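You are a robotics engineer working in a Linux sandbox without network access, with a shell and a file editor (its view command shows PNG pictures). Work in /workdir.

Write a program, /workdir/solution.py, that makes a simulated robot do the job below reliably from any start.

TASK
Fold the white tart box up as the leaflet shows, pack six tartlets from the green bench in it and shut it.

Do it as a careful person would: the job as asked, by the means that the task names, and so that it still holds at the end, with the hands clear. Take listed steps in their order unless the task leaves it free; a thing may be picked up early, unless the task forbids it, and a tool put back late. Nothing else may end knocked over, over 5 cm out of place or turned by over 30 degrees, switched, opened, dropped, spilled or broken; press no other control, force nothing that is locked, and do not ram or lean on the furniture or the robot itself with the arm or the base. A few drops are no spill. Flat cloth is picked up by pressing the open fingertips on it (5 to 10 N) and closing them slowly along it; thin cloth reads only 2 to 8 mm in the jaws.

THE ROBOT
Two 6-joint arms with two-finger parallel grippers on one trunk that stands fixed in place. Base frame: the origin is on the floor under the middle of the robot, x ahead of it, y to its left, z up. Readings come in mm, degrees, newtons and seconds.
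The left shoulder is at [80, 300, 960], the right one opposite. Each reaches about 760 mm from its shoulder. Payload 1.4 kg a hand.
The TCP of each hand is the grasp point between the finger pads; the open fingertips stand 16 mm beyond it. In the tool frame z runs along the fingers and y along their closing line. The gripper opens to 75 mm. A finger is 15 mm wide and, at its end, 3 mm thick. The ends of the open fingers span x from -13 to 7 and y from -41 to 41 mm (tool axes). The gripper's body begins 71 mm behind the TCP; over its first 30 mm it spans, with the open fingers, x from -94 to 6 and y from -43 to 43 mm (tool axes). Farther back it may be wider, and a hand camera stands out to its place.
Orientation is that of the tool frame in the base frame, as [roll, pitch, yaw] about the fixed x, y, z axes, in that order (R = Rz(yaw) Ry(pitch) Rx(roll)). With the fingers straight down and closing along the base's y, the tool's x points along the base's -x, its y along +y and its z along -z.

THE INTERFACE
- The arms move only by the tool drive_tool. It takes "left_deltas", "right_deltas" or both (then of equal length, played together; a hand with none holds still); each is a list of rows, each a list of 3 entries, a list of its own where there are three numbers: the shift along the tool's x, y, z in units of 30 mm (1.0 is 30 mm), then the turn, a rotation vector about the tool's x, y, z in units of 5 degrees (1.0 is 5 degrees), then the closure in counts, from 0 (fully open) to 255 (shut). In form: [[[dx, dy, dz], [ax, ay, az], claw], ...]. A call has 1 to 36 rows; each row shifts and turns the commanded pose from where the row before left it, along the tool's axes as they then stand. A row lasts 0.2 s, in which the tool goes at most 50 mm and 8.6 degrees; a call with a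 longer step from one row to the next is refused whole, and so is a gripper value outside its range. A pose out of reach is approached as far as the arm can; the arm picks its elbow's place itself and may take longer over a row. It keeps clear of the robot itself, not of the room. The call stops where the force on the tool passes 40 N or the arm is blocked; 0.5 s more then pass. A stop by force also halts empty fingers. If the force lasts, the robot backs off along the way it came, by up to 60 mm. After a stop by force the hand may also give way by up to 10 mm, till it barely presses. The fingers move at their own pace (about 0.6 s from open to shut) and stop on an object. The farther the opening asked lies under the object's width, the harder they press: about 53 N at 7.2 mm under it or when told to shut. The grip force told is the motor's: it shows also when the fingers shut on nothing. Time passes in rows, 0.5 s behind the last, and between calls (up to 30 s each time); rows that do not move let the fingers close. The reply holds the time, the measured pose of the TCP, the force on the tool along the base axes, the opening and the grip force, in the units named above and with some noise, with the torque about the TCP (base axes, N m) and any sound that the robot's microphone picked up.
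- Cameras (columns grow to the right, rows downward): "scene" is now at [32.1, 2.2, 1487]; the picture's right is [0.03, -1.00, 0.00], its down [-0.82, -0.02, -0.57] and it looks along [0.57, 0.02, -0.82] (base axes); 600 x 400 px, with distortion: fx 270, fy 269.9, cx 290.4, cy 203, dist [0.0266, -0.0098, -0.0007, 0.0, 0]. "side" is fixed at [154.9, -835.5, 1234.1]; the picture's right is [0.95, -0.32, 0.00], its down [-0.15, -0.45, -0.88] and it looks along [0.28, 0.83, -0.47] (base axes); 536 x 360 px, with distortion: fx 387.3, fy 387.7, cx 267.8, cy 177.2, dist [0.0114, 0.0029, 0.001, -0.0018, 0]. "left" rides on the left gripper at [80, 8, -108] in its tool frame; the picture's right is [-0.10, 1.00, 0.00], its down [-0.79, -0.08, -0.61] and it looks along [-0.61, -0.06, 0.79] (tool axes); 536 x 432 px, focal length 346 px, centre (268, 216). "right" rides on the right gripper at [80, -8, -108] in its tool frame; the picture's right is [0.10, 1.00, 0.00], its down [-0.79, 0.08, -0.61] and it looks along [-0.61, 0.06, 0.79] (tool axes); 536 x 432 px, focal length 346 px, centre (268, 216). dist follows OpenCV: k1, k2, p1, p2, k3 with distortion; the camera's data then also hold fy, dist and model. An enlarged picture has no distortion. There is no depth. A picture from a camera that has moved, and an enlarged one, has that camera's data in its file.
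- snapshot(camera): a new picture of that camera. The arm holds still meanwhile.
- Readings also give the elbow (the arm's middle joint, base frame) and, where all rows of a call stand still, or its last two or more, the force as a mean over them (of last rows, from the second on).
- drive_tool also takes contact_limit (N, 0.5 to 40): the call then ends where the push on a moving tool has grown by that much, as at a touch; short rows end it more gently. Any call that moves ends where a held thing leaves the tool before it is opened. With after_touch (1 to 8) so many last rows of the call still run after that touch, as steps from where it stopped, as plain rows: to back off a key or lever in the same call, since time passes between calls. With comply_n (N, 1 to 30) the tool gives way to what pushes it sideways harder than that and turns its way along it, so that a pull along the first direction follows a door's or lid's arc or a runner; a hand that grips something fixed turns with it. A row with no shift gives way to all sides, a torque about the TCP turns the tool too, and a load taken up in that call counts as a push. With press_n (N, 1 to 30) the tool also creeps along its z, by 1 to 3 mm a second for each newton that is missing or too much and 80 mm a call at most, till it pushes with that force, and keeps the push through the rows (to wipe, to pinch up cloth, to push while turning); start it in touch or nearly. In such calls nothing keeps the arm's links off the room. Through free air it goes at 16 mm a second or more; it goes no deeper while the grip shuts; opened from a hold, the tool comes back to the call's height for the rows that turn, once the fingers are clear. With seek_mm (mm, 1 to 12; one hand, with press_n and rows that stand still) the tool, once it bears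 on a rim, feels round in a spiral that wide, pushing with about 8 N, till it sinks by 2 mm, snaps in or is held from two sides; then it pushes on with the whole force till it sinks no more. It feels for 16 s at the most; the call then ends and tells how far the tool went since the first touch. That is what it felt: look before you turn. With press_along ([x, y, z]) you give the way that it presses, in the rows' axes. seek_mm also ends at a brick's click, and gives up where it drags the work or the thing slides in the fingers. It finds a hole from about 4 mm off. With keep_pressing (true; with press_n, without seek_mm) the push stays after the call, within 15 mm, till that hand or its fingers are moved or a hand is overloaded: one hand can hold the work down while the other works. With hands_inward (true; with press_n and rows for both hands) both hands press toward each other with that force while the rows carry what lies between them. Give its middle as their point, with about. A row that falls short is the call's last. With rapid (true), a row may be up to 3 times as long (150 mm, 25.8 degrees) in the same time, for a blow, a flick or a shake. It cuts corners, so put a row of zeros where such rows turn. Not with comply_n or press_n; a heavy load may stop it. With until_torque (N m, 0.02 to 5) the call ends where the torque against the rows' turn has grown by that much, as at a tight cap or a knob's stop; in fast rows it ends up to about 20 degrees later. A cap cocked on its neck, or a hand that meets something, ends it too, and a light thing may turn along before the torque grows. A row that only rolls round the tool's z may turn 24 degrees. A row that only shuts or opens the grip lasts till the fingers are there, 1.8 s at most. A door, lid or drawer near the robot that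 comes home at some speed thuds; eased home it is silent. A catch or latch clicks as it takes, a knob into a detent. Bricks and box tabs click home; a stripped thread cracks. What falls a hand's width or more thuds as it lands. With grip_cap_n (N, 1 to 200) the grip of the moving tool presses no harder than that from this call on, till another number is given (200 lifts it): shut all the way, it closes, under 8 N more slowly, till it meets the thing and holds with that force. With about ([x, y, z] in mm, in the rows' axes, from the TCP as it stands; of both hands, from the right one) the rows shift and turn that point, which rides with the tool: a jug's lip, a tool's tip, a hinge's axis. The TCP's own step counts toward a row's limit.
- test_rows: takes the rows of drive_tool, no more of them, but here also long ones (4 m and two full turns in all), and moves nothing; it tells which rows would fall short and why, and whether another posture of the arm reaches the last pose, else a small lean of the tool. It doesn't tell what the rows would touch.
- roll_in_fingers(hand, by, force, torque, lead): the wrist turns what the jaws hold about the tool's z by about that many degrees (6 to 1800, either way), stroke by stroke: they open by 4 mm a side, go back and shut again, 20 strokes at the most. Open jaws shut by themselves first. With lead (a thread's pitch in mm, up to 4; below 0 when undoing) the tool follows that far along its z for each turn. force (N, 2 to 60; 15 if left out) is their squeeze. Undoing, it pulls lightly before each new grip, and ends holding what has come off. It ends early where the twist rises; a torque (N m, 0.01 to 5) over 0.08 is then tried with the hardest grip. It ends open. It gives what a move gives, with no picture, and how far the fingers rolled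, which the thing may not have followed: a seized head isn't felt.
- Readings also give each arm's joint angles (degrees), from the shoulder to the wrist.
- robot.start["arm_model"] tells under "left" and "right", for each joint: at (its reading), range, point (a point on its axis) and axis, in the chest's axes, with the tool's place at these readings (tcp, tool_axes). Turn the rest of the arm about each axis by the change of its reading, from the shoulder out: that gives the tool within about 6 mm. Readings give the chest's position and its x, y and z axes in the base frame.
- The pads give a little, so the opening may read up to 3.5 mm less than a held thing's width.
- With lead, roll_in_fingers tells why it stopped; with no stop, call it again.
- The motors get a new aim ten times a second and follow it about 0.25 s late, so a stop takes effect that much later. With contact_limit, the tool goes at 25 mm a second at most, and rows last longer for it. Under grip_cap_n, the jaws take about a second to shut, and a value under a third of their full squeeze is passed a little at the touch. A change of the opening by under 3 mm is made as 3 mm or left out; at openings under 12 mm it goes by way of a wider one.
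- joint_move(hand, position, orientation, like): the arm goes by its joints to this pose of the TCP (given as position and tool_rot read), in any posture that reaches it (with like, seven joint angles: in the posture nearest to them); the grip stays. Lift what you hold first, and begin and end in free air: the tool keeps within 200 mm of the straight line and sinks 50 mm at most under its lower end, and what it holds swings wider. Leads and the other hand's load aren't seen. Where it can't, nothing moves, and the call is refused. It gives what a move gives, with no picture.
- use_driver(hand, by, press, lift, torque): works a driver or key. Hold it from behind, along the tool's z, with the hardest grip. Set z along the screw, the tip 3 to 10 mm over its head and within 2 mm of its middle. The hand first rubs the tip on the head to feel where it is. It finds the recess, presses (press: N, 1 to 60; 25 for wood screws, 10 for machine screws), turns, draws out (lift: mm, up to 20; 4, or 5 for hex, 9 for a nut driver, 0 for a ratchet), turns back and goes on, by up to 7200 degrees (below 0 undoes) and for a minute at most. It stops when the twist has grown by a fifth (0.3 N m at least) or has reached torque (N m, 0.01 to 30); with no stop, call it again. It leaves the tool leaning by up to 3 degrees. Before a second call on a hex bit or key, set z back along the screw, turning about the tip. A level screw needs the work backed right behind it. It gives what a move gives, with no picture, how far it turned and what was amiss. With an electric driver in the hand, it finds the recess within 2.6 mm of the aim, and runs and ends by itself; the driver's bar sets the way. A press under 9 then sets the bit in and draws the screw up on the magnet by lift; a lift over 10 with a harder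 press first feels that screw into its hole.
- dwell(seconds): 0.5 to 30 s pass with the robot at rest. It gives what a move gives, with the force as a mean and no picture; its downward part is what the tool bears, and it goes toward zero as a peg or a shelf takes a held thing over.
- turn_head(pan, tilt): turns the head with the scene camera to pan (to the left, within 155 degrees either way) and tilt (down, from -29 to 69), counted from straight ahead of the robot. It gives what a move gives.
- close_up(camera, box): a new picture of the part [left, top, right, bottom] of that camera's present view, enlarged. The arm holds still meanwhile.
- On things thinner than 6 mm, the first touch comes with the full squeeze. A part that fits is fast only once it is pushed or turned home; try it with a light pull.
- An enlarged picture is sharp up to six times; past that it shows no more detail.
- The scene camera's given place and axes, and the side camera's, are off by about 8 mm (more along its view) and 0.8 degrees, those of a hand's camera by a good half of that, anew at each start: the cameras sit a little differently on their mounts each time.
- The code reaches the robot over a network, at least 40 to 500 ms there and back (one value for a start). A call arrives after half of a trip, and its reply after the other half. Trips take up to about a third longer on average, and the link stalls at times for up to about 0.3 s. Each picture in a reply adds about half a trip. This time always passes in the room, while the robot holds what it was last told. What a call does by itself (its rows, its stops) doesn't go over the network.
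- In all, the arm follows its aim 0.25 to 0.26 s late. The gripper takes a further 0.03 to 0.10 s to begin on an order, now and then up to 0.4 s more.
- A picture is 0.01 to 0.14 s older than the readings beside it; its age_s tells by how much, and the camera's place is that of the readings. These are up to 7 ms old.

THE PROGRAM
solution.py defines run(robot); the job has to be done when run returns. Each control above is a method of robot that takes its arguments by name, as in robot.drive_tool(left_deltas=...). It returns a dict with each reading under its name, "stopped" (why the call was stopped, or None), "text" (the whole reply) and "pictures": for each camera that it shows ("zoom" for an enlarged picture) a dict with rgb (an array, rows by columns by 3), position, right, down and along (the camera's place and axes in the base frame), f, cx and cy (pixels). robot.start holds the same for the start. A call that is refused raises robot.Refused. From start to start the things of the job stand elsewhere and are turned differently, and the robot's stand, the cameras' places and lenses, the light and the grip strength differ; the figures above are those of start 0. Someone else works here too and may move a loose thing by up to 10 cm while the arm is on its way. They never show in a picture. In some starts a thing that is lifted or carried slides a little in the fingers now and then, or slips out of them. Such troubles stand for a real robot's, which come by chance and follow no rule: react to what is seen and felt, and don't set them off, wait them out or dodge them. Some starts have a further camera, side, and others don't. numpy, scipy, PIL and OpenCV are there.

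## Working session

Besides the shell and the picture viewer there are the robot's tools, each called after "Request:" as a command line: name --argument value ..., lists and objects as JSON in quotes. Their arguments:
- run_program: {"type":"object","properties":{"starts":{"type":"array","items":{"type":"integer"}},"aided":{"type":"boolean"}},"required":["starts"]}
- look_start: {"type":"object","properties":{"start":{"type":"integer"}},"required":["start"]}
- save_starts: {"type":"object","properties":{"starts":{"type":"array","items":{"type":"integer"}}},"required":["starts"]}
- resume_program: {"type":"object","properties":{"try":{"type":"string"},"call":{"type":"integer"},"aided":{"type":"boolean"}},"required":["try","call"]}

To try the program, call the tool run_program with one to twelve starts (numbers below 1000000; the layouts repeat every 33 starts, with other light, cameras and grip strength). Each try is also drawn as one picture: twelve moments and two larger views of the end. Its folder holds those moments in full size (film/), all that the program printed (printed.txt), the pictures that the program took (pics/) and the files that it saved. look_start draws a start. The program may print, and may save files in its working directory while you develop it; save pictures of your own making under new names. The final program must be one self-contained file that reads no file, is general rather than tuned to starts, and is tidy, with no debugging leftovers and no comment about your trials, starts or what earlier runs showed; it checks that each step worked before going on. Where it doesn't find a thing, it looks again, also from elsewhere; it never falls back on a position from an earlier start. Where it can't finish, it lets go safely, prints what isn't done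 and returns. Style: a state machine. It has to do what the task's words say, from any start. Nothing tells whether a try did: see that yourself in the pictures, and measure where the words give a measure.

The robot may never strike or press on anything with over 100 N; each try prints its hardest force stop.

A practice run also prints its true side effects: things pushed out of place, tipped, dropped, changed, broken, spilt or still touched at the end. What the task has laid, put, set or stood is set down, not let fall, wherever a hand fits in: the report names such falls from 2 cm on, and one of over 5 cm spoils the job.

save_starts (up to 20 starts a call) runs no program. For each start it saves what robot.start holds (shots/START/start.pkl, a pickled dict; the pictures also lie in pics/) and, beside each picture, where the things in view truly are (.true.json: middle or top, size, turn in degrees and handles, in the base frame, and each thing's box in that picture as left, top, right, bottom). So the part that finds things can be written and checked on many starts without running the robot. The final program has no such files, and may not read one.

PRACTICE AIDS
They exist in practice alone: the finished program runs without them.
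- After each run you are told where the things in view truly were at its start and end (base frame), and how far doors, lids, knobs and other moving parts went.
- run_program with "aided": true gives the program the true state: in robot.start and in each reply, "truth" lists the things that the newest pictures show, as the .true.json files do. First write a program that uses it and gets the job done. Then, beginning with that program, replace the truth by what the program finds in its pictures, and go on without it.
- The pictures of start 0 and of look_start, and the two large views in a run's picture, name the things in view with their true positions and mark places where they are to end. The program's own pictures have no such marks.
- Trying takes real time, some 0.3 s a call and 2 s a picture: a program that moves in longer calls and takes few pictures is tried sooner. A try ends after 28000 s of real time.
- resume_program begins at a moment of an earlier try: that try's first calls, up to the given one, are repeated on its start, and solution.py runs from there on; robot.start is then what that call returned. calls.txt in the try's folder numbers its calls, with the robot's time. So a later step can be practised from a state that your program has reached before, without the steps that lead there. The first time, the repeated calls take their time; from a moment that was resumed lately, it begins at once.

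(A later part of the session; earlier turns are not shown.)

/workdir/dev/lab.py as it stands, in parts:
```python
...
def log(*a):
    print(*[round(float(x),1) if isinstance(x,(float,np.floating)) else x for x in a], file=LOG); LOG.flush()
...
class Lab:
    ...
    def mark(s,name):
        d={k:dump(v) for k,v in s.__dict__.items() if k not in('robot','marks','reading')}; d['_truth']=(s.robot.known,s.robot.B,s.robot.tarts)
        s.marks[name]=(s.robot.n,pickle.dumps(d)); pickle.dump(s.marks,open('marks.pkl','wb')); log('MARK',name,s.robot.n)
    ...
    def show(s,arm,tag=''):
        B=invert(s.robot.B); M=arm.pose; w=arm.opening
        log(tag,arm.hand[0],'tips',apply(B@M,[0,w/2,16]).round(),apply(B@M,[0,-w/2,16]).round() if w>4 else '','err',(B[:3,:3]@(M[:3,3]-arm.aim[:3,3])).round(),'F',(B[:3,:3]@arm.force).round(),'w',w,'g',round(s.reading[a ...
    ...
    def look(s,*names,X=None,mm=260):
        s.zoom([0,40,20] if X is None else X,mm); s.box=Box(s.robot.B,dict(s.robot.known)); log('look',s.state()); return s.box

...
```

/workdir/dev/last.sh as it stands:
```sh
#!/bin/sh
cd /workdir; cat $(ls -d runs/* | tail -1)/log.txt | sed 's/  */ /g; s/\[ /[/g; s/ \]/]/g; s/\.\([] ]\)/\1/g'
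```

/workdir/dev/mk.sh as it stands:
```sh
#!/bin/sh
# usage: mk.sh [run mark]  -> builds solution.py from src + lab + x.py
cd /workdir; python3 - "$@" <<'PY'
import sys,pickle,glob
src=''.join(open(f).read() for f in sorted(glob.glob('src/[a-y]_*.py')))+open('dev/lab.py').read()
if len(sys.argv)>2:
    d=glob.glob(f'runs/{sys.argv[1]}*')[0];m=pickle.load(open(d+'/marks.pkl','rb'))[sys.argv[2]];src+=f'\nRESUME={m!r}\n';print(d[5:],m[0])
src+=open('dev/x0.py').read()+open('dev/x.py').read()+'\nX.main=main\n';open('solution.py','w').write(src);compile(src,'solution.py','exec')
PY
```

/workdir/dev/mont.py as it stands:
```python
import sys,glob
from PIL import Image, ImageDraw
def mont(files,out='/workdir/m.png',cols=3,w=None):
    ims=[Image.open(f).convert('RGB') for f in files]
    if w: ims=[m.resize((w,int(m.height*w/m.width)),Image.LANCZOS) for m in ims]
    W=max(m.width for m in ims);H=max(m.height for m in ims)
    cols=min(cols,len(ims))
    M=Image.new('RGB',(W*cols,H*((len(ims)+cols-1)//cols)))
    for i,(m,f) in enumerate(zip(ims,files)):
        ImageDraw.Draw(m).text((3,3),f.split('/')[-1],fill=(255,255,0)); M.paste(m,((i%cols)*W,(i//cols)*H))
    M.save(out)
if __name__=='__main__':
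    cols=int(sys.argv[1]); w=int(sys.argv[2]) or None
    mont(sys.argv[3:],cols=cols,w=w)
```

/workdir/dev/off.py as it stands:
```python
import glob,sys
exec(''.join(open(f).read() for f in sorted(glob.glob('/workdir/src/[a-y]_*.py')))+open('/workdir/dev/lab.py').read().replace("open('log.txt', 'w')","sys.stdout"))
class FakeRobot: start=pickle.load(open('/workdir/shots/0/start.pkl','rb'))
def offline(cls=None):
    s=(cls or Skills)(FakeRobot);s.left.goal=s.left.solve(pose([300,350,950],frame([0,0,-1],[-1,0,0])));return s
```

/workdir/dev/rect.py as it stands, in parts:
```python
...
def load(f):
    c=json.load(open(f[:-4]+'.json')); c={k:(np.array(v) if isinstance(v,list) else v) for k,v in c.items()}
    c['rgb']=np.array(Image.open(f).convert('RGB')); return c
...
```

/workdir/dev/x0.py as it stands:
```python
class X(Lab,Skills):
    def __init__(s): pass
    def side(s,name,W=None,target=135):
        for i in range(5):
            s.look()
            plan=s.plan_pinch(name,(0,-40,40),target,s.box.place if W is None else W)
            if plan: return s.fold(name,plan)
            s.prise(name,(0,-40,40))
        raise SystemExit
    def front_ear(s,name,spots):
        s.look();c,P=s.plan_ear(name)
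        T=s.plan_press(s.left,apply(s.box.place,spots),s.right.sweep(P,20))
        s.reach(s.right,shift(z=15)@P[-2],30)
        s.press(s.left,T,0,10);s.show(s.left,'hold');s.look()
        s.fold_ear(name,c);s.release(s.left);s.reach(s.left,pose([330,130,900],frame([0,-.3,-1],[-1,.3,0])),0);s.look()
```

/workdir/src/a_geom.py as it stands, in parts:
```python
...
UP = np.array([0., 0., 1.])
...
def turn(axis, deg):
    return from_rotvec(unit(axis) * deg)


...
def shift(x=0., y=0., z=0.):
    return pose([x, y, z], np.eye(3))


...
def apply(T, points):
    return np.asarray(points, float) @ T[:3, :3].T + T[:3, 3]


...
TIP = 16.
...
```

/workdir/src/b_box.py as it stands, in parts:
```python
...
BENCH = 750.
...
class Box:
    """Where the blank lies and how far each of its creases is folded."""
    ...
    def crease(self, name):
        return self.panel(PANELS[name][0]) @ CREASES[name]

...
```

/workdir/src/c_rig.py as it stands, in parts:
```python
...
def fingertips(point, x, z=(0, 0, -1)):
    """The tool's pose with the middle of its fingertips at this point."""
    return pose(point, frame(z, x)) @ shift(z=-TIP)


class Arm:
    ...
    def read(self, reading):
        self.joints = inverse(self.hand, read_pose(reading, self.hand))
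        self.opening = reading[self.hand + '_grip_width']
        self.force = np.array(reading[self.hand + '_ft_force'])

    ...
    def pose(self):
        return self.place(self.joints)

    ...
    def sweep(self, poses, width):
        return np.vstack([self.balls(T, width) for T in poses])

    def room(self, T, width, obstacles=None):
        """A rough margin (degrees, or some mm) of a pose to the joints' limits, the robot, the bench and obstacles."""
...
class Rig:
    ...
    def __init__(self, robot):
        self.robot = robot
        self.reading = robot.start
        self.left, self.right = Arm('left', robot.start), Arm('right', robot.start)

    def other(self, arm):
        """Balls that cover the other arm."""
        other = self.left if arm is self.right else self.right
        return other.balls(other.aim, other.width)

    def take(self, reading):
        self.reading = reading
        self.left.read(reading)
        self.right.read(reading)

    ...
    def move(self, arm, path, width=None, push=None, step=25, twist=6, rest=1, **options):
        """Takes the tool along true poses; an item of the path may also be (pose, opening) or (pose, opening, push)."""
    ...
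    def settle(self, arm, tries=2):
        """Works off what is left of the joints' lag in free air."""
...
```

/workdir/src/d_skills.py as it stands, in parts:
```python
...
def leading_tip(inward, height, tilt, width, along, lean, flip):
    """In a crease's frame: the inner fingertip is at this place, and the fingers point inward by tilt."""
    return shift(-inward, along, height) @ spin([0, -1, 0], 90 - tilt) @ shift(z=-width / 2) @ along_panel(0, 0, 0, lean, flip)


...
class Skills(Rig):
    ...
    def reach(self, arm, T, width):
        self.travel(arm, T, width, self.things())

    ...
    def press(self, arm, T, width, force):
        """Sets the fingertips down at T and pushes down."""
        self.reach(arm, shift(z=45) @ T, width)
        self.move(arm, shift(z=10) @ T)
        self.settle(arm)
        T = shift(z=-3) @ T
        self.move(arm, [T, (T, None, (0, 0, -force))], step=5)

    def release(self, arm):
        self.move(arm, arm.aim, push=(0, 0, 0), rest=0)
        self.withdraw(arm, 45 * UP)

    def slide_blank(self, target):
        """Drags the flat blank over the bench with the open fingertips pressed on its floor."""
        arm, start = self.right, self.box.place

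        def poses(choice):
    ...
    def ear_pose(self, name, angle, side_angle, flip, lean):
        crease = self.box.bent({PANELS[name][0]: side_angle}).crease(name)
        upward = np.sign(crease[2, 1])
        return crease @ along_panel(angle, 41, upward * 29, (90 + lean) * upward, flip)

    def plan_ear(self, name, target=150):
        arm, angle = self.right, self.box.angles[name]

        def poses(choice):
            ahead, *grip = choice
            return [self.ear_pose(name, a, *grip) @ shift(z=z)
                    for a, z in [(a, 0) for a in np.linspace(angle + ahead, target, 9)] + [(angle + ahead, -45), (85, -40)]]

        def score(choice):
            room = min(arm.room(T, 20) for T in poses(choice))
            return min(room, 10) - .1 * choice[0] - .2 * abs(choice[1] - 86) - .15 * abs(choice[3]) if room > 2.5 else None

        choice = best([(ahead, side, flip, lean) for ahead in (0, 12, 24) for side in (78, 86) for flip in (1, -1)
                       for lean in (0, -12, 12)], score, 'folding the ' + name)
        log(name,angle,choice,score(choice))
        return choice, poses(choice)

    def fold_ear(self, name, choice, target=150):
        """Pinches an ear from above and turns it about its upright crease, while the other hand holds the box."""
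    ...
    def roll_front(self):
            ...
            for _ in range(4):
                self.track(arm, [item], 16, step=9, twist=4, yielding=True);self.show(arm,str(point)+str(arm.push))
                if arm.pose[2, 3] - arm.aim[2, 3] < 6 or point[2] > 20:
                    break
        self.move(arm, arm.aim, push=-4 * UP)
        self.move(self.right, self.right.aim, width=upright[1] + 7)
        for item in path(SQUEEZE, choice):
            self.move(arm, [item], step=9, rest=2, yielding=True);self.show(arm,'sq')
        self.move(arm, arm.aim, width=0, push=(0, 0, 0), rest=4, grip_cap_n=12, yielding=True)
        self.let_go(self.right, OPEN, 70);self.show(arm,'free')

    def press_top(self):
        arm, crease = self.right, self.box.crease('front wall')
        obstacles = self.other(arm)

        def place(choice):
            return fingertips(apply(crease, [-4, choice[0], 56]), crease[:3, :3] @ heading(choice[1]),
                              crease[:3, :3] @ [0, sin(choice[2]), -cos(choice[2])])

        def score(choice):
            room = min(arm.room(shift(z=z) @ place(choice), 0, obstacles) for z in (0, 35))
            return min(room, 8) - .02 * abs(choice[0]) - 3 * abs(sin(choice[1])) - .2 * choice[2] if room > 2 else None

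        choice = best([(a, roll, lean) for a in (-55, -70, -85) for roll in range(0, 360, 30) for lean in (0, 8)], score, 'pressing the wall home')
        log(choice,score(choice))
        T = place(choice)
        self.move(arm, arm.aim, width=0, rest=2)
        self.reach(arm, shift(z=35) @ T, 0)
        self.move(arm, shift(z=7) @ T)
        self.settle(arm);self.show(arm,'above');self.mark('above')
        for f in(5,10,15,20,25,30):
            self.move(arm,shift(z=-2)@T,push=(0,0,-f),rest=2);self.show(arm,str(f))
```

Request:
resume_program --try "061_start0" --call 172 --aided true

```text
start 0: the program ran to its end; ended at 374 s after 19 calls; force stops 0; side effects: none; picture: runs/062_start0/film.png
truly, at the start (base frame, mm): white tart box middle [441.0, -94.0, 751.0], turned 165.0 degrees; tartlet middle [388.0, 171.0, 760.0], turned -89.0 degrees; white tart box inside top [441.0, -96.0, 753.0], turned 165.0 degrees; tartlet middle [389.0, 295.0, 760.0], turned -41.0 degrees; tartlet middle [580.0, 150.0, 760.0], turned 87.0 degrees; tartlet middle [463.0, 152.0, 760.0], turned -25.0 degrees; tartlet middle [619.0, 256.0, 760.0], turned 123.0 degrees; tartlet middle [482.0, 294.0, 760.0], turned 22.0 degrees; white tart box right side middle [317.0, -60.0, 751.0], turned to 0.0 degrees (shut 90.0, open 0.0); white tart box right back ear middle [290.0, -160.0, 751.0], turned to 0.0 degrees (shut 90.0, open 0.0); white tart box right front ear middle [345.0, 41.0, 751.0], turned to -0.0 degrees (shut 90.0, open 0.0); white tart box back wall middle [414.0, -194.0, 751.0], turned to -0.0 degrees (shut 90.0, open 0.0); white tart box right lid wing middle [273.0, -261.0, 751.0], turned to 0.0 degrees (shut 90.0, open 0.0); white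 tart box front wall middle [468.0, 6.0, 751.0], turned to -0.0 degrees (shut 90.0, open 0.0); white tart box wall top middle [476.0, 33.0, 751.0], turned to -0.0 degrees (shut 90.0, open 0.0); white tart box inner wall middle [483.0, 59.0, 751.0], turned to -0.0 degrees (shut 90.0, open 0.0)
truly, at the end (base frame, mm): white tart box middle [358.0, -211.0, 752.0], turned -179.0 degrees; tartlet middle [388.0, 171.0, 760.0], turned -89.0 degrees; white tart box inside top [358.0, -213.0, 753.0], turned -179.0 degrees; tartlet middle [389.0, 295.0, 760.0], turned -41.0 degrees; tartlet middle [580.0, 150.0, 760.0], turned 87.0 degrees; tartlet middle [463.0, 152.0, 760.0], turned -25.0 degrees; tartlet middle [619.0, 256.0, 760.0], turned 123.0 degrees; tartlet middle [482.0, 294.0, 760.0], turned 22.0 degrees; white tart box inner wall middle [356.0, -124.0, 806.0], turned to 72.7 degrees (shut 90.0, open 0.0); white tart box right front ear middle [275.0, -132.0, 781.0], turned to 79.2 degrees (shut 90.0, open 0.0); white tart box wall top middle [355.0, -102.0, 794.0], turned to 34.3 degrees (shut 90.0, open 0.0); white tart box front wall middle [355.0, -117.0, 771.0], turned to 52.1 degrees (shut 90.0, open 0.0); white tart box left front ear middle [434.0, -130.0, 780.0], turned to 81.6 degrees (shut 90.0, open 0.0); white tart box right side middle [249.0, -214.0, 776.0], turned to 79.3 degrees (shut 90.0, open 0.0); white tart box left side middle [465.0, -209.0, 776.0], turned to 82.5 degrees (shut 90.0, open 0.0); white tart box left back ear middle [471.0, -312.0, 775.0], turned to -9.4 degrees (shut 90.0, open 0.0)
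truly, parts that move: white tart box right side turns from 90 (shut) to 0 (open) degrees: 0 at the start, 0 to 88 on the way, 79.3 at the end; white tart box right back ear turns from 90 (shut) to 0 (open) degrees: 0 at the start, -1 to 0 on the way, -0.9 at the end; white tart box right front ear turns from 90 (shut) to 0 (open) degrees: -0 at the start, -0 to 96.4 on the way, 79.2 at the end; white tart box back wall turns from 90 (shut) to 0 (open) degrees: -0 at the start, -0 to -0 on the way, 0 at the end; white tart box right lid wing turns from 90 (shut) to 0 (open) degrees: 0 at the start, 0 to 0 on the way, 0 at the end; white tart box front wall turns from 90 (shut) to 0 (open) degrees: -0 at the start, -0 to 90.7 on the way, 52.1 at the end; white tart box wall top turns from 90 (shut) to 0 (open) degrees: -0 at the start, -0.2 to 61 on the way, 34.3 at the end; white tart box inner wall turns from 90 (shut) to 0 (open) degrees: -0 at the start, -0 to 124.5 on the way, 72.7 at the end
```

```bash
cd /workdir; dev/last.sh
```

```text
hard l tips [36 -77 33] [36 -69 33] err [-8 4 1] F [-6 11 -2] w 8.1 g 47 box[367 -214] y179 t1 ns=88 nfe=90 fw=91 wt=54 iw=124 fs=88 ffe=90
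light l tips [36 -76 33] [36 -67 33] err [-7 4 2] F [-4 7 -2] w 8.9 g 16 box[367 -213] y179 t0 ns=88 nfe=90 fw=90 wt=55 iw=122 fs=88 ffe=90
(-85, 0, 8) 4.1
above r tips [-87 -74 65] err [-1 -1 1] F [-10 -3 0] w 0.0 g 40 box[367 -213] y180 t0 ns=88 nfe=90 fw=90 wt=55 iw=121 fs=88 ffe=90
MARK above 179
5 r tips [-86 -72 54] err [0 1 -2] F [-1 1 8] w 0.0 g 40 box[367 -213] y180 t0 ns=88 nfe=90 fw=90 wt=56 iw=121 fs=88 ffe=90
10 r tips [-86 -71 53] err [0 1 -3] F [-5 -0 15] w 0.0 g 41 box[367 -213] y180 t0 ns=88 nfe=90 fw=90 wt=57 iw=121 fs=88 ffe=90
15 r tips [-86 -71 51] err [1 1 -4] F [-4 0 19] w 0.0 g 41 box[366 -213] y180 t0 ns=88 nfe=90 fw=90 wt=58 iw=120 fs=88 ffe=90
20 r tips [-84 -70 49] err [3 2 -6] F [-5 -1 24] w 0.0 g 41 box[366 -213] y180 t0 ns=88 nfe=90 fw=90 wt=59 iw=120 fs=88 ffe=90
25 r tips [-83 -72 49] err [3 2 -7] F [-4 -2 28] w 0.0 g 41 box[366 -213] y179 t0 ns=88 nfe=90 fw=90 wt=60 iw=119 fs=88 ffe=90
30 r tips [-81 -70 44] err [4 3 -11] F [0 1 29] w 0.0 g 41 box[366 -212] y179 t0 ns=88 nfe=90 fw=90 wt=61 iw=119 fs=88 ffe=90
look box[366 -212] y179 t0 ns=88 nfe=90 fw=90 wt=61 iw=119 fs=88 ffe=90
 l tips [36 -77 33] [36 -68 33] err [-7 3 1] F [-3 5 -2] w 8.9 g 13 box[366 -212] y179 t0 ns=88 nfe=90 fw=90 wt=61 iw=118 fs=88 ffe=90
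 ~moved [-8 -2] drive_tool ['let_go:561']
look box[358 -211] y181 t0 ns=79 nfe=79 fw=52 wt=34 iw=73 fs=82 ffe=82
MARK rolled 191
```

```bash
cd /workdir; python3 - <<'E'
import json
for t in json.load(open('shots/0/pics/000_scene.true.json'))['things']:
    if 'tart box' in t['name'] and 'ear' not in t['name']: print({k:v for k,v in t.items() if k not in('box','axis','moves')})
E
cat > dev/x.py <<'E'
def main(s):
    s.watch=('near side','far side','front wall','wall top','inner wall')
    L,R=s.left,s.right;T=shift(z=-9)@R.aim
    s.move(R,T,push=(0,0,-20),rest=2);s.show(R,'20')
    s.move(L,L.aim,width=0,rest=4,grip_cap_n=5,yielding=True);s.show(L,'cap5')
    s.move(R,T,push=(0,0,-30),rest=2);s.show(R,'30')
    s.move(L,L.aim,width=12,rest=4,grip_cap_n=200,yielding=True);s.show(L,'w12')
    s.move(L,shift(z=-10)@L.aim,push=(0,0,-6),rest=2,yielding=True);s.show(L,'down')
    s.move(R,T,push=(0,0,-35),rest=2);s.show(R,'35')
    s.move(L,L.aim,width=16,rest=4,yielding=True);s.show(L,'w16')
    s.move(L,L.aim,width=22,push=(0,0,0),rest=4,yielding=True);s.show(L,'w22')
    s.move(L,L.aim,width=0,rest=4,yielding=True);s.show(L,'w0')
    s.robot.dwell(seconds=20);s.show(R,'dwell')
    s.robot.close_up(camera='right',box=[168,100,368,260]);s.robot.close_up(camera='left',box=[168,100,368,260])
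E
dev/mk.sh 062 above
```

```text
{'name': 'white tart box', 'centre': [441.0, -94.0, 751.0], 'size': [208.0, 158.0, 3.0], 'yaw': 165.0, 'tilt': 0, 'foot_top_z': [750.0, 753.0]}
{'name': 'white tart box inside', 'top': [441.0, -96.0, 753.0], 'size': [181.0, 121.0], 'yaw': 165.0}
{'name': 'white tart box right side', 'centre': [317.0, -60.0, 751.0], 'pivot': [341.0, -67.0, 751.0], 'now': 0.0, 'shut_open': [90.0, 0.0]}
{'name': 'white tart box back wall', 'centre': [414.0, -194.0, 751.0], 'pivot': [420.0, -170.0, 751.0], 'now': -0.0, 'shut_open': [90.0, 0.0]}
{'name': 'white tart box right lid wing', 'centre': [273.0, -261.0, 751.0], 'handles': [[256.0, -268.0, 751.0]], 'pivot': [292.0, -263.0, 751.0], 'now': 0.0, 'shut_open': [90.0, 0.0]}
{'name': 'white tart box front wall', 'centre': [468.0, 6.0, 751.0], 'pivot': [462.0, -18.0, 751.0], 'now': -0.0, 'shut_open': [90.0, 0.0]}
{'name': 'white tart box wall top', 'centre': [476.0, 33.0, 751.0], 'pivot': [475.0, 30.0, 751.0], 'now': -0.0, 'shut_open': [90.0, 0.0]}
{'name': 'white tart box inner wall', 'centre': [483.0, 59.0, 751.0], 'handles': [[487.0, 75.0, 751.0]], 'pivot': [476.0, 36.0, 751.0], 'now': -0.0, 'shut_open': [90.0, 0.0]}
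062_start0 179
```

Request:
resume_program --try "062_start0" --call 179 --aided true

```text
start 0: the program ran to its end; ended at 396 s after 12 calls; force stops 0; side effects: tart box front is still touched; tart box roll is still touched; tart box inner is still touched; picture: runs/063_start0/film.png
truly, at the start (base frame, mm): white tart box middle [441.0, -94.0, 751.0], turned 165.0 degrees; tartlet middle [388.0, 171.0, 760.0], turned -89.0 degrees; white tart box inside top [441.0, -96.0, 753.0], turned 165.0 degrees; tartlet middle [389.0, 295.0, 760.0], turned -41.0 degrees; tartlet middle [580.0, 150.0, 760.0], turned 87.0 degrees; tartlet middle [463.0, 152.0, 760.0], turned -25.0 degrees; tartlet middle [619.0, 256.0, 760.0], turned 123.0 degrees; tartlet middle [482.0, 294.0, 760.0], turned 22.0 degrees; white tart box right side middle [317.0, -60.0, 751.0], turned to 0.0 degrees (shut 90.0, open 0.0); white tart box right back ear middle [290.0, -160.0, 751.0], turned to 0.0 degrees (shut 90.0, open 0.0); white tart box right front ear middle [345.0, 41.0, 751.0], turned to -0.0 degrees (shut 90.0, open 0.0); white tart box back wall middle [414.0, -194.0, 751.0], turned to -0.0 degrees (shut 90.0, open 0.0); white tart box right lid wing middle [273.0, -261.0, 751.0], turned to 0.0 degrees (shut 90.0, open 0.0); white tart box front wall middle [468.0, 6.0, 751.0], turned to -0.0 degrees (shut 90.0, open 0.0); white tart box wall top middle [476.0, 33.0, 751.0], turned to -0.0 degrees (shut 90.0, open 0.0); white tart box inner wall middle [483.0, 59.0, 751.0], turned to -0.0 degrees (shut 90.0, open 0.0)
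truly, at the end (base frame, mm): white tart box middle [365.0, -210.0, 752.0], turned 178.0 degrees; white tart box inside top [365.0, -212.0, 753.0], turned 178.0 degrees; tartlet middle [389.0, 295.0, 760.0], turned -41.0 degrees; tartlet middle [580.0, 150.0, 760.0], turned 87.0 degrees; tartlet middle [463.0, 152.0, 760.0], turned -25.0 degrees; tartlet middle [619.0, 256.0, 760.0], turned 123.0 degrees; tartlet middle [482.0, 294.0, 760.0], turned 22.0 degrees; white tart box right front ear middle [292.0, -132.0, 776.0], turned to 89.6 degrees (shut 90.0, open 0.0); white tart box inner wall middle [367.0, -138.0, 776.0], turned to 86.5 degrees (shut 90.0, open 0.0); white tart box front wall middle [367.0, -131.0, 776.0], turned to 90.0 degrees (shut 90.0, open 0.0); white tart box wall top middle [367.0, -135.0, 800.0], turned to 94.2 degrees (shut 90.0, open 0.0); white tart box left side middle [469.0, -213.0, 776.0], turned to 89.7 degrees (shut 90.0, open 0.0); white tart box right side middle [261.0, -207.0, 776.0], turned to 89.7 degrees (shut 90.0, open 0.0); white tart box left back ear middle [470.0, -316.0, 776.0], turned to -9.4 degrees (shut 90.0, open 0.0); white tart box back wall middle [362.0, -314.0, 752.0], turned to -0.0 degrees (shut 90.0, open 0.0); white tart box right back ear middle [257.0, -310.0, 776.0], turned to -0.9 degrees (shut 90.0, open 0.0)
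truly, parts that move: white tart box right side turns from 90 (shut) to 0 (open) degrees: 0 at the start, 0 to 89.7 on the way, 89.7 at the end; white tart box right back ear turns from 90 (shut) to 0 (open) degrees: 0 at the start, -0.9 to 0 on the way, -0.9 at the end; white tart box right front ear turns from 90 (shut) to 0 (open) degrees: -0 at the start, -0 to 90 on the way, 89.6 at the end; white tart box back wall turns from 90 (shut) to 0 (open) degrees: -0 at the start, -1 to 0.1 on the way, -0 at the end; white tart box right lid wing turns from 90 (shut) to 0 (open) degrees: 0 at the start, 0 to 0 on the way, 0 at the end; white tart box front wall turns from 90 (shut) to 0 (open) degrees: -0 at the start, -0 to 90.7 on the way, 90 at the end; white tart box wall top turns from 90 (shut) to 0 (open) degrees: -0 at the start, -0 to 94.2 on the way, 94.2 at the end; white tart box inner wall turns from 90 (shut) to 0 (open) degrees: -0 at the start, -0 to 123.7 on the way, 86.5 at the end
```

```bash
cd /workdir; dev/last.sh
```

```text
20 r tips [-85 -68 51] err [1 4 -5] F [-1 0 22] w 0.0 g 41 box[367 -213] y180 t0 ns=88 fw=90 wt=58 iw=120 fs=88
cap5 l tips [34 -78 33] [34 -69 33] err [-7 3 1] F [-3 5 -3] w 8.9 g 7 box[366 -213] y180 t0 ns=88 fw=90 wt=59 iw=119 fs=88
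30 r tips [-82 -68 44] err [4 5 -12] F [-3 1 29] w 0.0 g 41 box[366 -213] y179 t0 ns=88 fw=90 wt=67 iw=112 fs=88
 !! heard: click, click
w12 l tips [36 -79 32] [36 -66 32] err [-6 3 1] F [-0 -0 0] w 12.6 g 0 box[366 -213] y179 t0 ns=89 fw=90 wt=82 iw=97 fs=89
down l tips [40 -81 8] [40 -68 8] err [-3 1 -14] F [-1 2 4] w 12.6 g 1 box[366 -212] y179 t0 ns=89 fw=90 wt=86 iw=94 fs=89
35 r tips [-82 -66 40] err [4 6 -15] F [-5 -0 35] w 0.0 g 41 box[366 -212] y179 t0 ns=89 fw=90 wt=90 iw=90 fs=89
w16 l tips [41 -84 4] [41 -68 4] err [-2 -1 -18] F [-0 0 5] w 15.5 g 1 box[366 -212] y179 t0 ns=89 fw=90 wt=92 iw=89 fs=89
w22 l tips [40 -90 5] [40 -68 5] err [-3 -3 -17] F [-1 4 1] w 21.5 g 0 box[366 -212] y179 t0 ns=90 fw=90 wt=94 iw=87 fs=90
w0 l tips [40 -77 5] [40 -69 5] err [-3 -0 -17] F [-2 3 -0] w 8.5 g 54 box[365 -210] y178 t0 ns=90 fw=90 wt=94 iw=87 fs=90
dwell r tips [-81 -65 40] err [4 6 -15] F [-5 -0 36] w 0.0 g 40 box[365 -210] y178 t0 ns=90 fw=90 wt=94 iw=86 fs=90
```

```bash
cd /workdir
python3 - <<'E'
s=open('src/d_skills.py').read()
s=s.replace("self.move(arm, arm.aim, width=0, push=(0, 0, 0), rest=4, grip_cap_n=12, yielding=True)","self.move(arm, arm.aim, width=0, push=(0, 0, 0), rest=4, yielding=True)")
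i=s.index("        self.settle(arm);self.show(arm,'above')")
s=s[:i]+'''        self.settle(arm)
        self.clicks = 0
        self.move(self.left, self.left.aim, rest=3, grip_cap_n=10, yielding=True)
        self.move(arm, shift(z=-2) @ T, step=5, rest=0)
        for force, gap in (26, 11.5), (31, 11.5), (34, 12.5):
            self.move(arm, arm.aim, push=-force * UP, rest=2);self.show(arm,str(force))
            self.move(self.left, self.left.aim, width=gap, rest=8, grip_cap_n=200, yielding=True);self.show(self.left,str(gap))
            if self.clicks > 1:
                break
            self.move(self.left, self.left.aim, width=0, rest=5, grip_cap_n=10, yielding=True)
        self.release(arm)
'''
s=s.replace("""for ahead in (0, 12, 24) for side in (78, 86) for flip""","""for ahead in (0, 12, 24) for side in sides for flip""").replace("def plan_ear(self, name, target=150):","def plan_ear(self, name, target=150, sides=(78, 86)):")
open('src/d_skills.py','w').write(s)
s=open('src/c_rig.py').read()
s=s.replace("""        self.reading = reading
        self.left.read""","""        self.reading = reading
        self.clicks += sum(line.count('click') for line in reading['text'].splitlines() if line.startswith('heard'))
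        self.left.read""").replace("""        self.reading = robot.start
""","""        self.reading = robot.start
        self.clicks = 0
""")
open('src/c_rig.py','w').write(s)
E
cat > dev/x.py <<'E'
def main(s):
    s.watch=('near side','far side','front wall','wall top','inner wall');s.clicks=0
    L=s.left
    s.move(L,L.aim,width=0,rest=4,grip_cap_n=200,yielding=True)
    s.press_top();log(s.clicks,[k for k in s.reading if 'left' not in k and 'right' not in k])
    s.move(L,L.aim,width=0,rest=4,grip_cap_n=30,yielding=True);s.show(L)
    s.look();s.mark('locked')
    s.watch=('near back ear','far back ear','back wall')
    for name in('far back ear','near back ear'):
        c,P=s.plan_ear(name,155,(90,));s.fold_ear(name,c,155);s.look()
    s.mark('ears')
E
dev/mk.sh 061 squeezed
```

```text
061_start0 172
```

Request:
resume_program --try "061_start0" --call 172 --aided true

```text
start 0: the program ran to its end; ended at 385 s after 21 calls; force stops 0; side effects: tart box front is still touched; tart box inner is still touched; picture: runs/064_start0/film.png
truly, at the start (base frame, mm): white tart box middle [441.0, -94.0, 751.0], turned 165.0 degrees; tartlet middle [388.0, 171.0, 760.0], turned -89.0 degrees; white tart box inside top [441.0, -96.0, 753.0], turned 165.0 degrees; tartlet middle [389.0, 295.0, 760.0], turned -41.0 degrees; tartlet middle [580.0, 150.0, 760.0], turned 87.0 degrees; tartlet middle [463.0, 152.0, 760.0], turned -25.0 degrees; tartlet middle [619.0, 256.0, 760.0], turned 123.0 degrees; tartlet middle [482.0, 294.0, 760.0], turned 22.0 degrees; white tart box right side middle [317.0, -60.0, 751.0], turned to 0.0 degrees (shut 90.0, open 0.0); white tart box right back ear middle [290.0, -160.0, 751.0], turned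 to 0.0 degrees (shut 90.0, open 0.0); white tart box right front ear middle [345.0, 41.0, 751.0], turned to -0.0 degrees (shut 90.0, open 0.0); white tart box back wall middle [414.0, -194.0, 751.0], turned to -0.0 degrees (shut 90.0, open 0.0); white tart box right lid wing middle [273.0, -261.0, 751.0], turned to 0.0 degrees (shut 90.0, open 0.0); white tart box front wall middle [468.0, 6.0, 751.0], turned to -0.0 degrees (shut 90.0, open 0.0); white tart box wall top middle [476.0, 33.0, 751.0], turned to -0.0 degrees (shut 90.0, open 0.0); white tart box inner wall middle [483.0, 59.0, 751.0], turned to -0.0 degrees (shut 90.0, open 0.0)
truly, at the end (base frame, mm): white tart box middle [366.0, -213.0, 752.0], turned 179.0 degrees; white tart box inside top [366.0, -214.0, 753.0], turned 179.0 degrees; tartlet middle [389.0, 295.0, 760.0], turned -41.0 degrees; tartlet middle [580.0, 150.0, 760.0], turned 87.0 degrees; tartlet middle [619.0, 256.0, 760.0], turned 123.0 degrees; tartlet middle [482.0, 294.0, 760.0], turned 22.0 degrees; white tart box right front ear middle [292.0, -136.0, 777.0], turned to 89.7 degrees (shut 90.0, open 0.0); white tart box wall top middle [367.0, -137.0, 802.0], turned to 67.6 degrees (shut 90.0, open 0.0); white tart box inner wall middle [367.0, -140.0, 779.0], turned to 112.3 degrees (shut 90.0, open 0.0); white tart box front wall middle [367.0, -134.0, 776.0], turned to 90.1 degrees (shut 90.0, open 0.0); white tart box right side middle [262.0, -212.0, 776.0], turned to 88.2 degrees (shut 90.0, open 0.0); white tart box left side middle [471.0, -214.0, 776.0], turned to 88.2 degrees (shut 90.0, open 0.0); white tart box right back ear middle [260.0, -315.0, 776.0], turned to -0.9 degrees (shut 90.0, open 0.0); white tart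 box back wall middle [365.0, -317.0, 752.0], turned to -0.2 degrees (shut 90.0, open 0.0); white tart box left back ear middle [475.0, -317.0, 776.0], turned to -9.4 degrees (shut 90.0, open 0.0); white tart box lid middle [364.0, -415.0, 752.0], turned to 0.0 degrees (shut 90.0, open 0.0)
truly, parts that move: white tart box right side turns from 90 (shut) to 0 (open) degrees: 0 at the start, 0 to 88.4 on the way, 88.2 at the end; white tart box right back ear turns from 90 (shut) to 0 (open) degrees: 0 at the start, -0.9 to 0 on the way, -0.9 at the end; white tart box right front ear turns from 90 (shut) to 0 (open) degrees: -0 at the start, -0 to 90 on the way, 89.7 at the end; white tart box back wall turns from 90 (shut) to 0 (open) degrees: -0 at the start, -1 to -0 on the way, -0.2 at the end; white tart box right lid wing turns from 90 (shut) to 0 (open) degrees: 0 at the start, 0 to 0 on the way, 0 at the end; white tart box front wall turns from 90 (shut) to 0 (open) degrees: -0 at the start, -0 to 90.7 on the way, 90.1 at the end; white tart box wall top turns from 90 (shut) to 0 (open) degrees: -0 at the start, -0 to 70.4 on the way, 67.6 at the end; white tart box inner wall turns from 90 (shut) to 0 (open) degrees: -0 at the start, -0 to 123.7 on the way, 112.3 at the end
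```

```bash
cd /workdir; dev/last.sh
```

```text
(-85, 0, 8) 4.1
26 r tips [-83 -71 48] err [2 2 -7] F [-1 -1 27] w 0.0 g 41 box[367 -212] y179 t0 ns=88 fw=90 wt=59 iw=120 fs=88
11.5 l tips [36 -77 32] [36 -66 32] err [-7 3 1] F [-1 4 1] w 11.8 g 2 box[366 -212] y179 t0 ns=88 fw=90 wt=70 iw=102 fs=88
31 r tips [-82 -69 43] err [3 3 -12] F [-4 -3 31] w 0.0 g 41 box[366 -212] y179 t0 ns=88 fw=90 wt=70 iw=103 fs=88
11.5 l tips [36 -77 32] [36 -66 32] err [-7 3 1] F [-1 2 0] w 11.5 g 3 box[366 -212] y179 t0 ns=88 fw=90 wt=70 iw=102 fs=88
34 r tips [-82 -69 42] err [4 4 -13] F [-6 -4 34] w 0.0 g 41 box[366 -212] y179 t0 ns=88 fw=90 wt=70 iw=104 fs=88
12.5 l tips [36 -77 32] [36 -66 32] err [-7 3 1] F [0 -0 1] w 10.7 g 18 box[366 -212] y179 t0 ns=88 fw=90 wt=70 iw=104 fs=88
0 ['stopped', 'text', 'time', 'chest position', 'chest axes', 'head pan, tilt', 'truth', 'pictures']
 l tips [36 -77 32] [36 -69 32] err [-7 3 1] F [1 0 0] w 8.5 g 30 box[366 -213] y179 t0 ns=88 fw=90 wt=68 iw=112 fs=88
look box[366 -213] y179 t0 ns=88 fw=90 wt=68 iw=112 fs=88
MARK locked 193
far back ear -9.4 (0, 90, -1, 0) 9.2
FAILED Setback('there is no clear way for the hand') ['main:945', 'fold_ear:763', 'reach:552', 'travel:495']
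```

```bash
cd /workdir; python3 - <<'E'
s=open('src/d_skills.py').read()
i=s.index("        self.clicks = 0")
s=s[:i]+'''        self.clicks = 0
        self.move(arm, shift(z=-2) @ T, push=-26 * UP, step=5, rest=0);self.show(arm,'26')
        left = self.left
        self.move(left, left.aim, width=12, rest=2, yielding=True);self.show(left,'12')
        self.move(left, shift(z=BENCH + 13 - apply(left.pose, [0, 0, TIP])[2]) @ left.aim, step=6, yielding=True);self.show(left,'down')
        for force, cap in (26, 7), (31, 12), (34, 25), (34, 5):
            self.move(arm, arm.aim, push=-force * UP, rest=0)
            self.move(left, left.aim, width=0, rest=9, grip_cap_n=cap, yielding=True);self.show(left,str(cap))
            self.move(left, left.aim, width=12.5, rest=5, grip_cap_n=200, yielding=True);self.show(left,'open')
            if self.clicks > 1:
                break
        self.release(arm)
'''
open('src/d_skills.py','w').write(s)
E
cat > dev/x.py <<'E'
def main(s):
    s.watch=('near side','far side','front wall','wall top','inner wall');s.clicks=0
    L=s.left
    s.move(L,L.aim,width=0,rest=4,grip_cap_n=200,yielding=True)
    s.press_top();log(s.clicks)
    s.move(L,L.aim,width=0,rest=4,grip_cap_n=30,yielding=True);s.show(L)
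    s.look();s.mark('locked')
    s.watch=('near back ear','far back ear','back wall')
    s.reach(s.right,fingertips([440,-330,900],[-1,0,0]),0)
    for name in('far back ear','near back ear'):
        c,P=s.plan_ear(name,155,(90,));log([round(s.right.room(T,26,s.other(s.right))) for T in P]);s.fold_ear(name,c,155);s.look()
    s.mark('ears')
E
dev/mk.sh 061 squeezed
```

```text
061_start0 172
```

Request:
resume_program --try "061_start0" --call 172 --aided true

```text
start 0: the program ran to its end; ended at 414 s after 33 calls; force stops 0; side effects: tart box front is still touched; tart box inner is still touched; tart box left back ear is still touched; picture: runs/065_start0/film.png
truly, at the start (base frame, mm): white tart box middle [441.0, -94.0, 751.0], turned 165.0 degrees; tartlet middle [388.0, 171.0, 760.0], turned -89.0 degrees; white tart box inside top [441.0, -96.0, 753.0], turned 165.0 degrees; tartlet middle [389.0, 295.0, 760.0], turned -41.0 degrees; tartlet middle [580.0, 150.0, 760.0], turned 87.0 degrees; tartlet middle [463.0, 152.0, 760.0], turned -25.0 degrees; tartlet middle [619.0, 256.0, 760.0], turned 123.0 degrees; tartlet middle [482.0, 294.0, 760.0], turned 22.0 degrees; white tart box right side middle [317.0, -60.0, 751.0], turned to 0.0 degrees (shut 90.0, open 0.0); white tart box right back ear middle [290.0, -160.0, 751.0], turned to 0.0 degrees (shut 90.0, open 0.0); white tart box right front ear middle [345.0, 41.0, 751.0], turned to -0.0 degrees (shut 90.0, open 0.0); white tart box back wall middle [414.0, -194.0, 751.0], turned to -0.0 degrees (shut 90.0, open 0.0); white tart box right lid wing middle [273.0, -261.0, 751.0], turned to 0.0 degrees (shut 90.0, open 0.0); white tart box front wall middle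 [468.0, 6.0, 751.0], turned to -0.0 degrees (shut 90.0, open 0.0); white tart box wall top middle [476.0, 33.0, 751.0], turned to -0.0 degrees (shut 90.0, open 0.0); white tart box inner wall middle [483.0, 59.0, 751.0], turned to -0.0 degrees (shut 90.0, open 0.0)
truly, at the end (base frame, mm): white tart box middle [366.0, -209.0, 752.0], turned 179.0 degrees; white tart box inside top [366.0, -211.0, 753.0], turned 179.0 degrees; tartlet middle [389.0, 295.0, 760.0], turned -41.0 degrees; tartlet middle [580.0, 150.0, 760.0], turned 87.0 degrees; tartlet middle [619.0, 256.0, 760.0], turned 123.0 degrees; tartlet middle [482.0, 294.0, 760.0], turned 22.0 degrees; white tart box left back ear middle [444.0, -275.0, 776.0], turned to 113.4 degrees (shut 90.0, open 0.0); white tart box right front ear middle [292.0, -132.0, 777.0], turned to 89.8 degrees (shut 90.0, open 0.0); white tart box front wall middle [367.0, -130.0, 776.0], turned to 90.3 degrees (shut 90.0, open 0.0); white tart box inner wall middle [367.0, -137.0, 779.0], turned to 110.8 degrees (shut 90.0, open 0.0); white tart box wall top middle [367.0, -134.0, 802.0], turned to 69.2 degrees (shut 90.0, open 0.0); white tart box left side middle [470.0, -211.0, 777.0], turned to 90.6 degrees (shut 90.0, open 0.0); white tart box back wall middle [365.0, -313.0, 752.0], turned to -0.4 degrees (shut 90.0, open 0.0); white tart box right side middle [262.0, -208.0, 777.0], turned to 88.3 degrees (shut 90.0, open 0.0); white tart box left lid wing middle [482.0, -416.0, 752.0], turned to 0.2 degrees (shut 90.0, open 0.0); white tart box lid middle [364.0, -412.0, 752.0], turned to 0.0 degrees (shut 90.0, open 0.0)
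truly, parts that move: white tart box right side turns from 90 (shut) to 0 (open) degrees: 0 at the start, 0 to 88.4 on the way, 88.3 at the end; white tart box right back ear turns from 90 (shut) to 0 (open) degrees: 0 at the start, -0.9 to 0 on the way, -0.9 at the end; white tart box right front ear turns from 90 (shut) to 0 (open) degrees: -0 at the start, -0 to 90 on the way, 89.8 at the end; white tart box back wall turns from 90 (shut) to 0 (open) degrees: -0 at the start, -1 to -0 on the way, -0.4 at the end; white tart box right lid wing turns from 90 (shut) to 0 (open) degrees: 0 at the start, 0 to 0 on the way, 0 at the end; white tart box front wall turns from 90 (shut) to 0 (open) degrees: -0 at the start, -0 to 90.7 on the way, 90.3 at the end; white tart box wall top turns from 90 (shut) to 0 (open) degrees: -0 at the start, -0 to 73 on the way, 69.2 at the end; white tart box inner wall turns from 90 (shut) to 0 (open) degrees: -0 at the start, -0 to 123.7 on the way, 110.8 at the end
```

```bash
cd /workdir; dev/last.sh
```

```text
(-85, 0, 8) 4.1
26 r tips [-80 -67 45] err [5 7 -10] F [3 0 28] w 0.0 g 40 box[366 -213] y179 t1 ns=88 fw=91 wt=57 iw=122 fs=88
12 l tips [36 -78 32] [36 -65 32] err [-7 3 0] F [1 -1 -1] w 12.6 g 2 box[366 -212] y179 t0 ns=88 fw=90 wt=72 iw=100 fs=88
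down l tips [36 -78 27] [36 -65 27] err [-7 3 15] F [0 1 8] w 12.6 g 3 box[366 -212] y179 t0 ns=88 fw=90 wt=72 iw=100 fs=88
7 l tips [36 -78 27] [36 -65 27] err [-7 3 14] F [-1 1 9] w 12.6 g 5 box[366 -212] y179 t0 ns=88 fw=90 wt=72 iw=100 fs=88
open l tips [38 -79 14] [37 -64 14] err [-6 2 2] F [-0 1 6] w 14.4 g 9 box[365 -211] y178 t0 ns=88 fw=89 wt=73 iw=99 fs=88
12 l tips [38 -79 14] [37 -64 14] err [-6 2 2] F [0 1 6] w 14.1 g 8 box[365 -211] y178 t0 ns=88 fw=89 wt=73 iw=99 fs=88
open l tips [38 -79 14] [37 -64 14] err [-6 2 2] F [-1 1 6] w 14.1 g 8 box[365 -211] y178 t0 ns=88 fw=89 wt=73 iw=99 fs=88
25 l tips [38 -78 14] [38 -68 14] err [-5 0 1] F [-2 2 6] w 9.6 g 23 box[365 -211] y178 t0 ns=88 fw=90 wt=70 iw=109 fs=88
open l tips [38 -80 13] [38 -68 13] err [-5 -1 0] F [-1 1 5] w 12.9 g 1 box[365 -211] y178 t0 ns=88 fw=90 wt=70 iw=109 fs=88
5 l tips [38 -78 13] [38 -67 13] err [-5 -0 -0] F [2 -2 5] w 10.4 g 4 box[365 -210] y178 t0 ns=88 fw=90 wt=70 iw=109 fs=88
open l tips [39 -80 11] [39 -66 11] err [-4 -1 -2] F [1 -1 3] w 13.3 g 0 box[365 -210] y178 t0 ns=88 fw=90 wt=70 iw=108 fs=88
0
 l tips [38 -77 10] [38 -69 10] err [-4 -1 -3] F [0 1 5] w 8.5 g 32 box[366 -209] y179 t0 ns=88 fw=90 wt=70 iw=110 fs=88
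look box[366 -209] y179 t0 ns=88 fw=90 wt=70 iw=110 fs=88
MARK locked 197
far back ear -9.4 (0, 90, -1, 0) 9.2
[20, 25, 32, 33, 32, 24, 10, 1, -1, 22, 29]
shut r tips [-113 114 31] err [-4 -2 0] F [-6 -0 2] w 2.2 g 54 box[366 -209] y179 t0 fbe=-9
 !! right hand out of reach, approached as far as the arm can: row 32 (row 32: the arm would meet the other arm; short by 3.0 mm and 4.0 degrees)
FAILED Setback('a row fell short') ['main:948', 'fold_ear:771', 'move:439', 'send:414']
```

```bash
cd /workdir; ls runs/065_start0/film runs/063_start0/pics; python3 dev/mont.py 2 640 runs/063_start0/pics/*zoom.png
```

```text
runs/063_start0/pics:
236_zoom.json
236_zoom.png
237_zoom.json
237_zoom.png

runs/065_start0/film:
00_347s.png
01_347s.png
02_366s.png
03_366s.png
04_366s.png
05_388s.png
06_388s.png
07_414s.png
08_414s.png
09_414s.png
10_414s.png
11_414s.png
```

View /workdir/m.png

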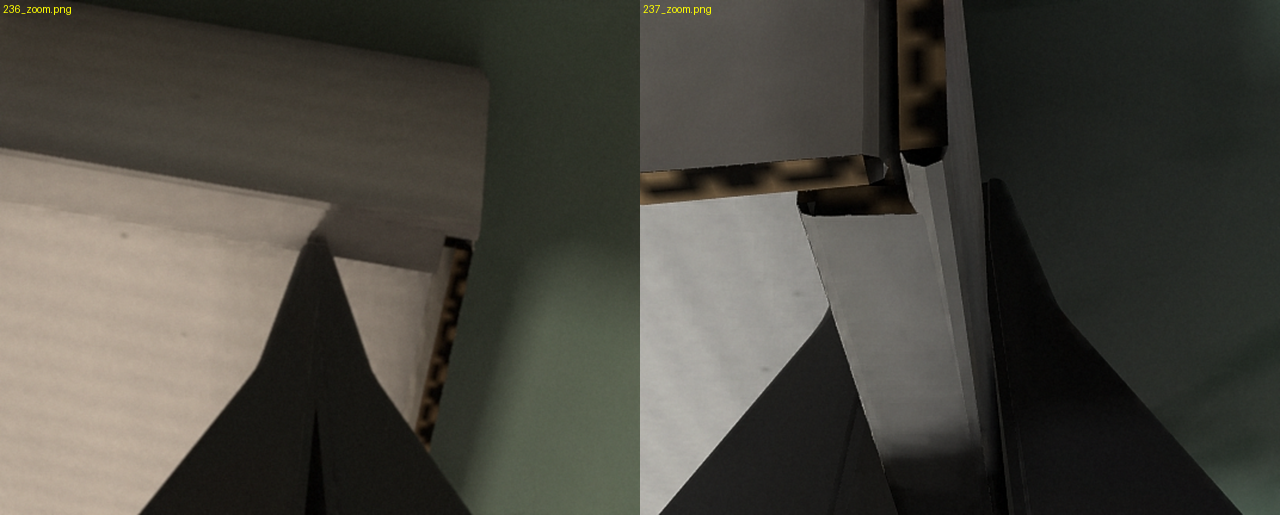

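```bash
cd /workdir; cat > dev/t.py <<'E'
exec(open('/workdir/dev/off.py').read())
s=offline();s.box=Box(pose([367,-212,750],turn(UP,180)),{'near side':90,'far side':90,'near front ear':90,'far front ear':90,'inner wall':90,'wall top':90,'front wall':90})
L,R=s.left,s.right;crease=s.box.crease('front wall')
for name in('far back ear','near back ear'):
  for flip in(1,-1):
    for lean in(-24,-12,0,12,24):
        P=[s.ear_pose(name,a,90,flip,lean) for a in np.linspace(0,155,9)]
        r=min(R.room(T,20) for T in P)
        if r<0: print(name,flip,lean,'r',[round(R.room(T,20)) for T in P]);continue
        sw=R.sweep(P,10);out=[]
        for ch in[(47,21,1),(-60,36,1),(-80,24,1),(0,34,1),(70,14,1)]:
            T=crease@leading_tip(4,25,0,8,*ch);out.append(round(L.room(T,8,sw)))
        print(name,flip,lean,round(r),out)
E
python3 dev/t.py
python3 - <<'E'
s=open('/workdir/src/d_skills.py').read()
s=s.replace("""        self.move(arm, shift(z=-2) @ T, push=-26 * UP, step=5, rest=0);self.show(arm,'26')
""","""        T = shift(z=-3) @ T
        self.move(arm, [T, (T, None, -26 * UP)], step=5, rest=0);self.show(arm,'26')
""").replace("apply(crease, [-4, choice[0], 56])","apply(crease, [-1, choice[0], 56])").replace("""self.show(left,'open')
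""","""self.show(left,'open');self.show(arm);self.robot.close_up(camera='right',box=[168,100,368,260])
""")
open('/workdir/src/d_skills.py','w').write(s)
E
cat > dev/x.py <<'E'
def main(s):
    s.watch=('near side','far side','front wall','wall top','inner wall');s.clicks=0
    L=s.left
    s.move(L,L.aim,width=0,rest=4,grip_cap_n=200,yielding=True)
    s.press_top();log(s.clicks)
    s.move(L,L.aim,width=0,rest=4,grip_cap_n=30,yielding=True);s.show(L)
    s.look();s.mark('locked')
E
dev/mk.sh 061 squeezed
```

```text
far back ear 1 -24 r [30, 29, 7, -19, -46, -49, -22, 4, 27]
far back ear 1 -12 r [37, 24, 3, -21, -47, -50, -24, 0, 22]
far back ear 1 0 r [38, 19, -2, -25, -48, -51, -27, -5, 16]
far back ear 1 12 r [33, 13, -8, -29, -50, -53, -31, -10, 10]
far back ear 1 24 r [27, 6, -14, -34, -52, -54, -36, -17, 4]
far back ear -1 -24 18 [-9, -16, -32, -11, -9]
far back ear -1 -12 25 [-5, -14, -32, -8, -4]
far back ear -1 0 30 [2, -9, -32, 0, 3]
far back ear -1 12 22 [10, 0, -32, 8, 6]
far back ear -1 24 1 [11, 1, -32, 15, 6]
near back ear 1 -24 r [9, -8, -24, -38, -51, -60, -47, -33, -18]
near back ear 1 -12 r [21, 2, -15, -32, -49, -59, -43, -26, -9]
near back ear 1 0 r [27, 13, -7, -26, -46, -58, -39, -19, 0]
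near back ear 1 12 r [28, 21, 2, -20, -43, -58, -34, -12, 10]
near back ear 1 24 r [30, 18, 8, -13, -39, -57, -30, -4, 15]
near back ear -1 -24 27 [-20, -23, -32, -21, -18]
near back ear -1 -12 32 [-17, -12, -32, -21, -19]
near back ear -1 0 23 [-14, -5, -32, -13, -15]
near back ear -1 12 10 [-7, 0, -32, -7, -7]
near back ear -1 24 r [26, 25, 11, 2, -1, 0, 1, 8, 20]
061_start0 172
```

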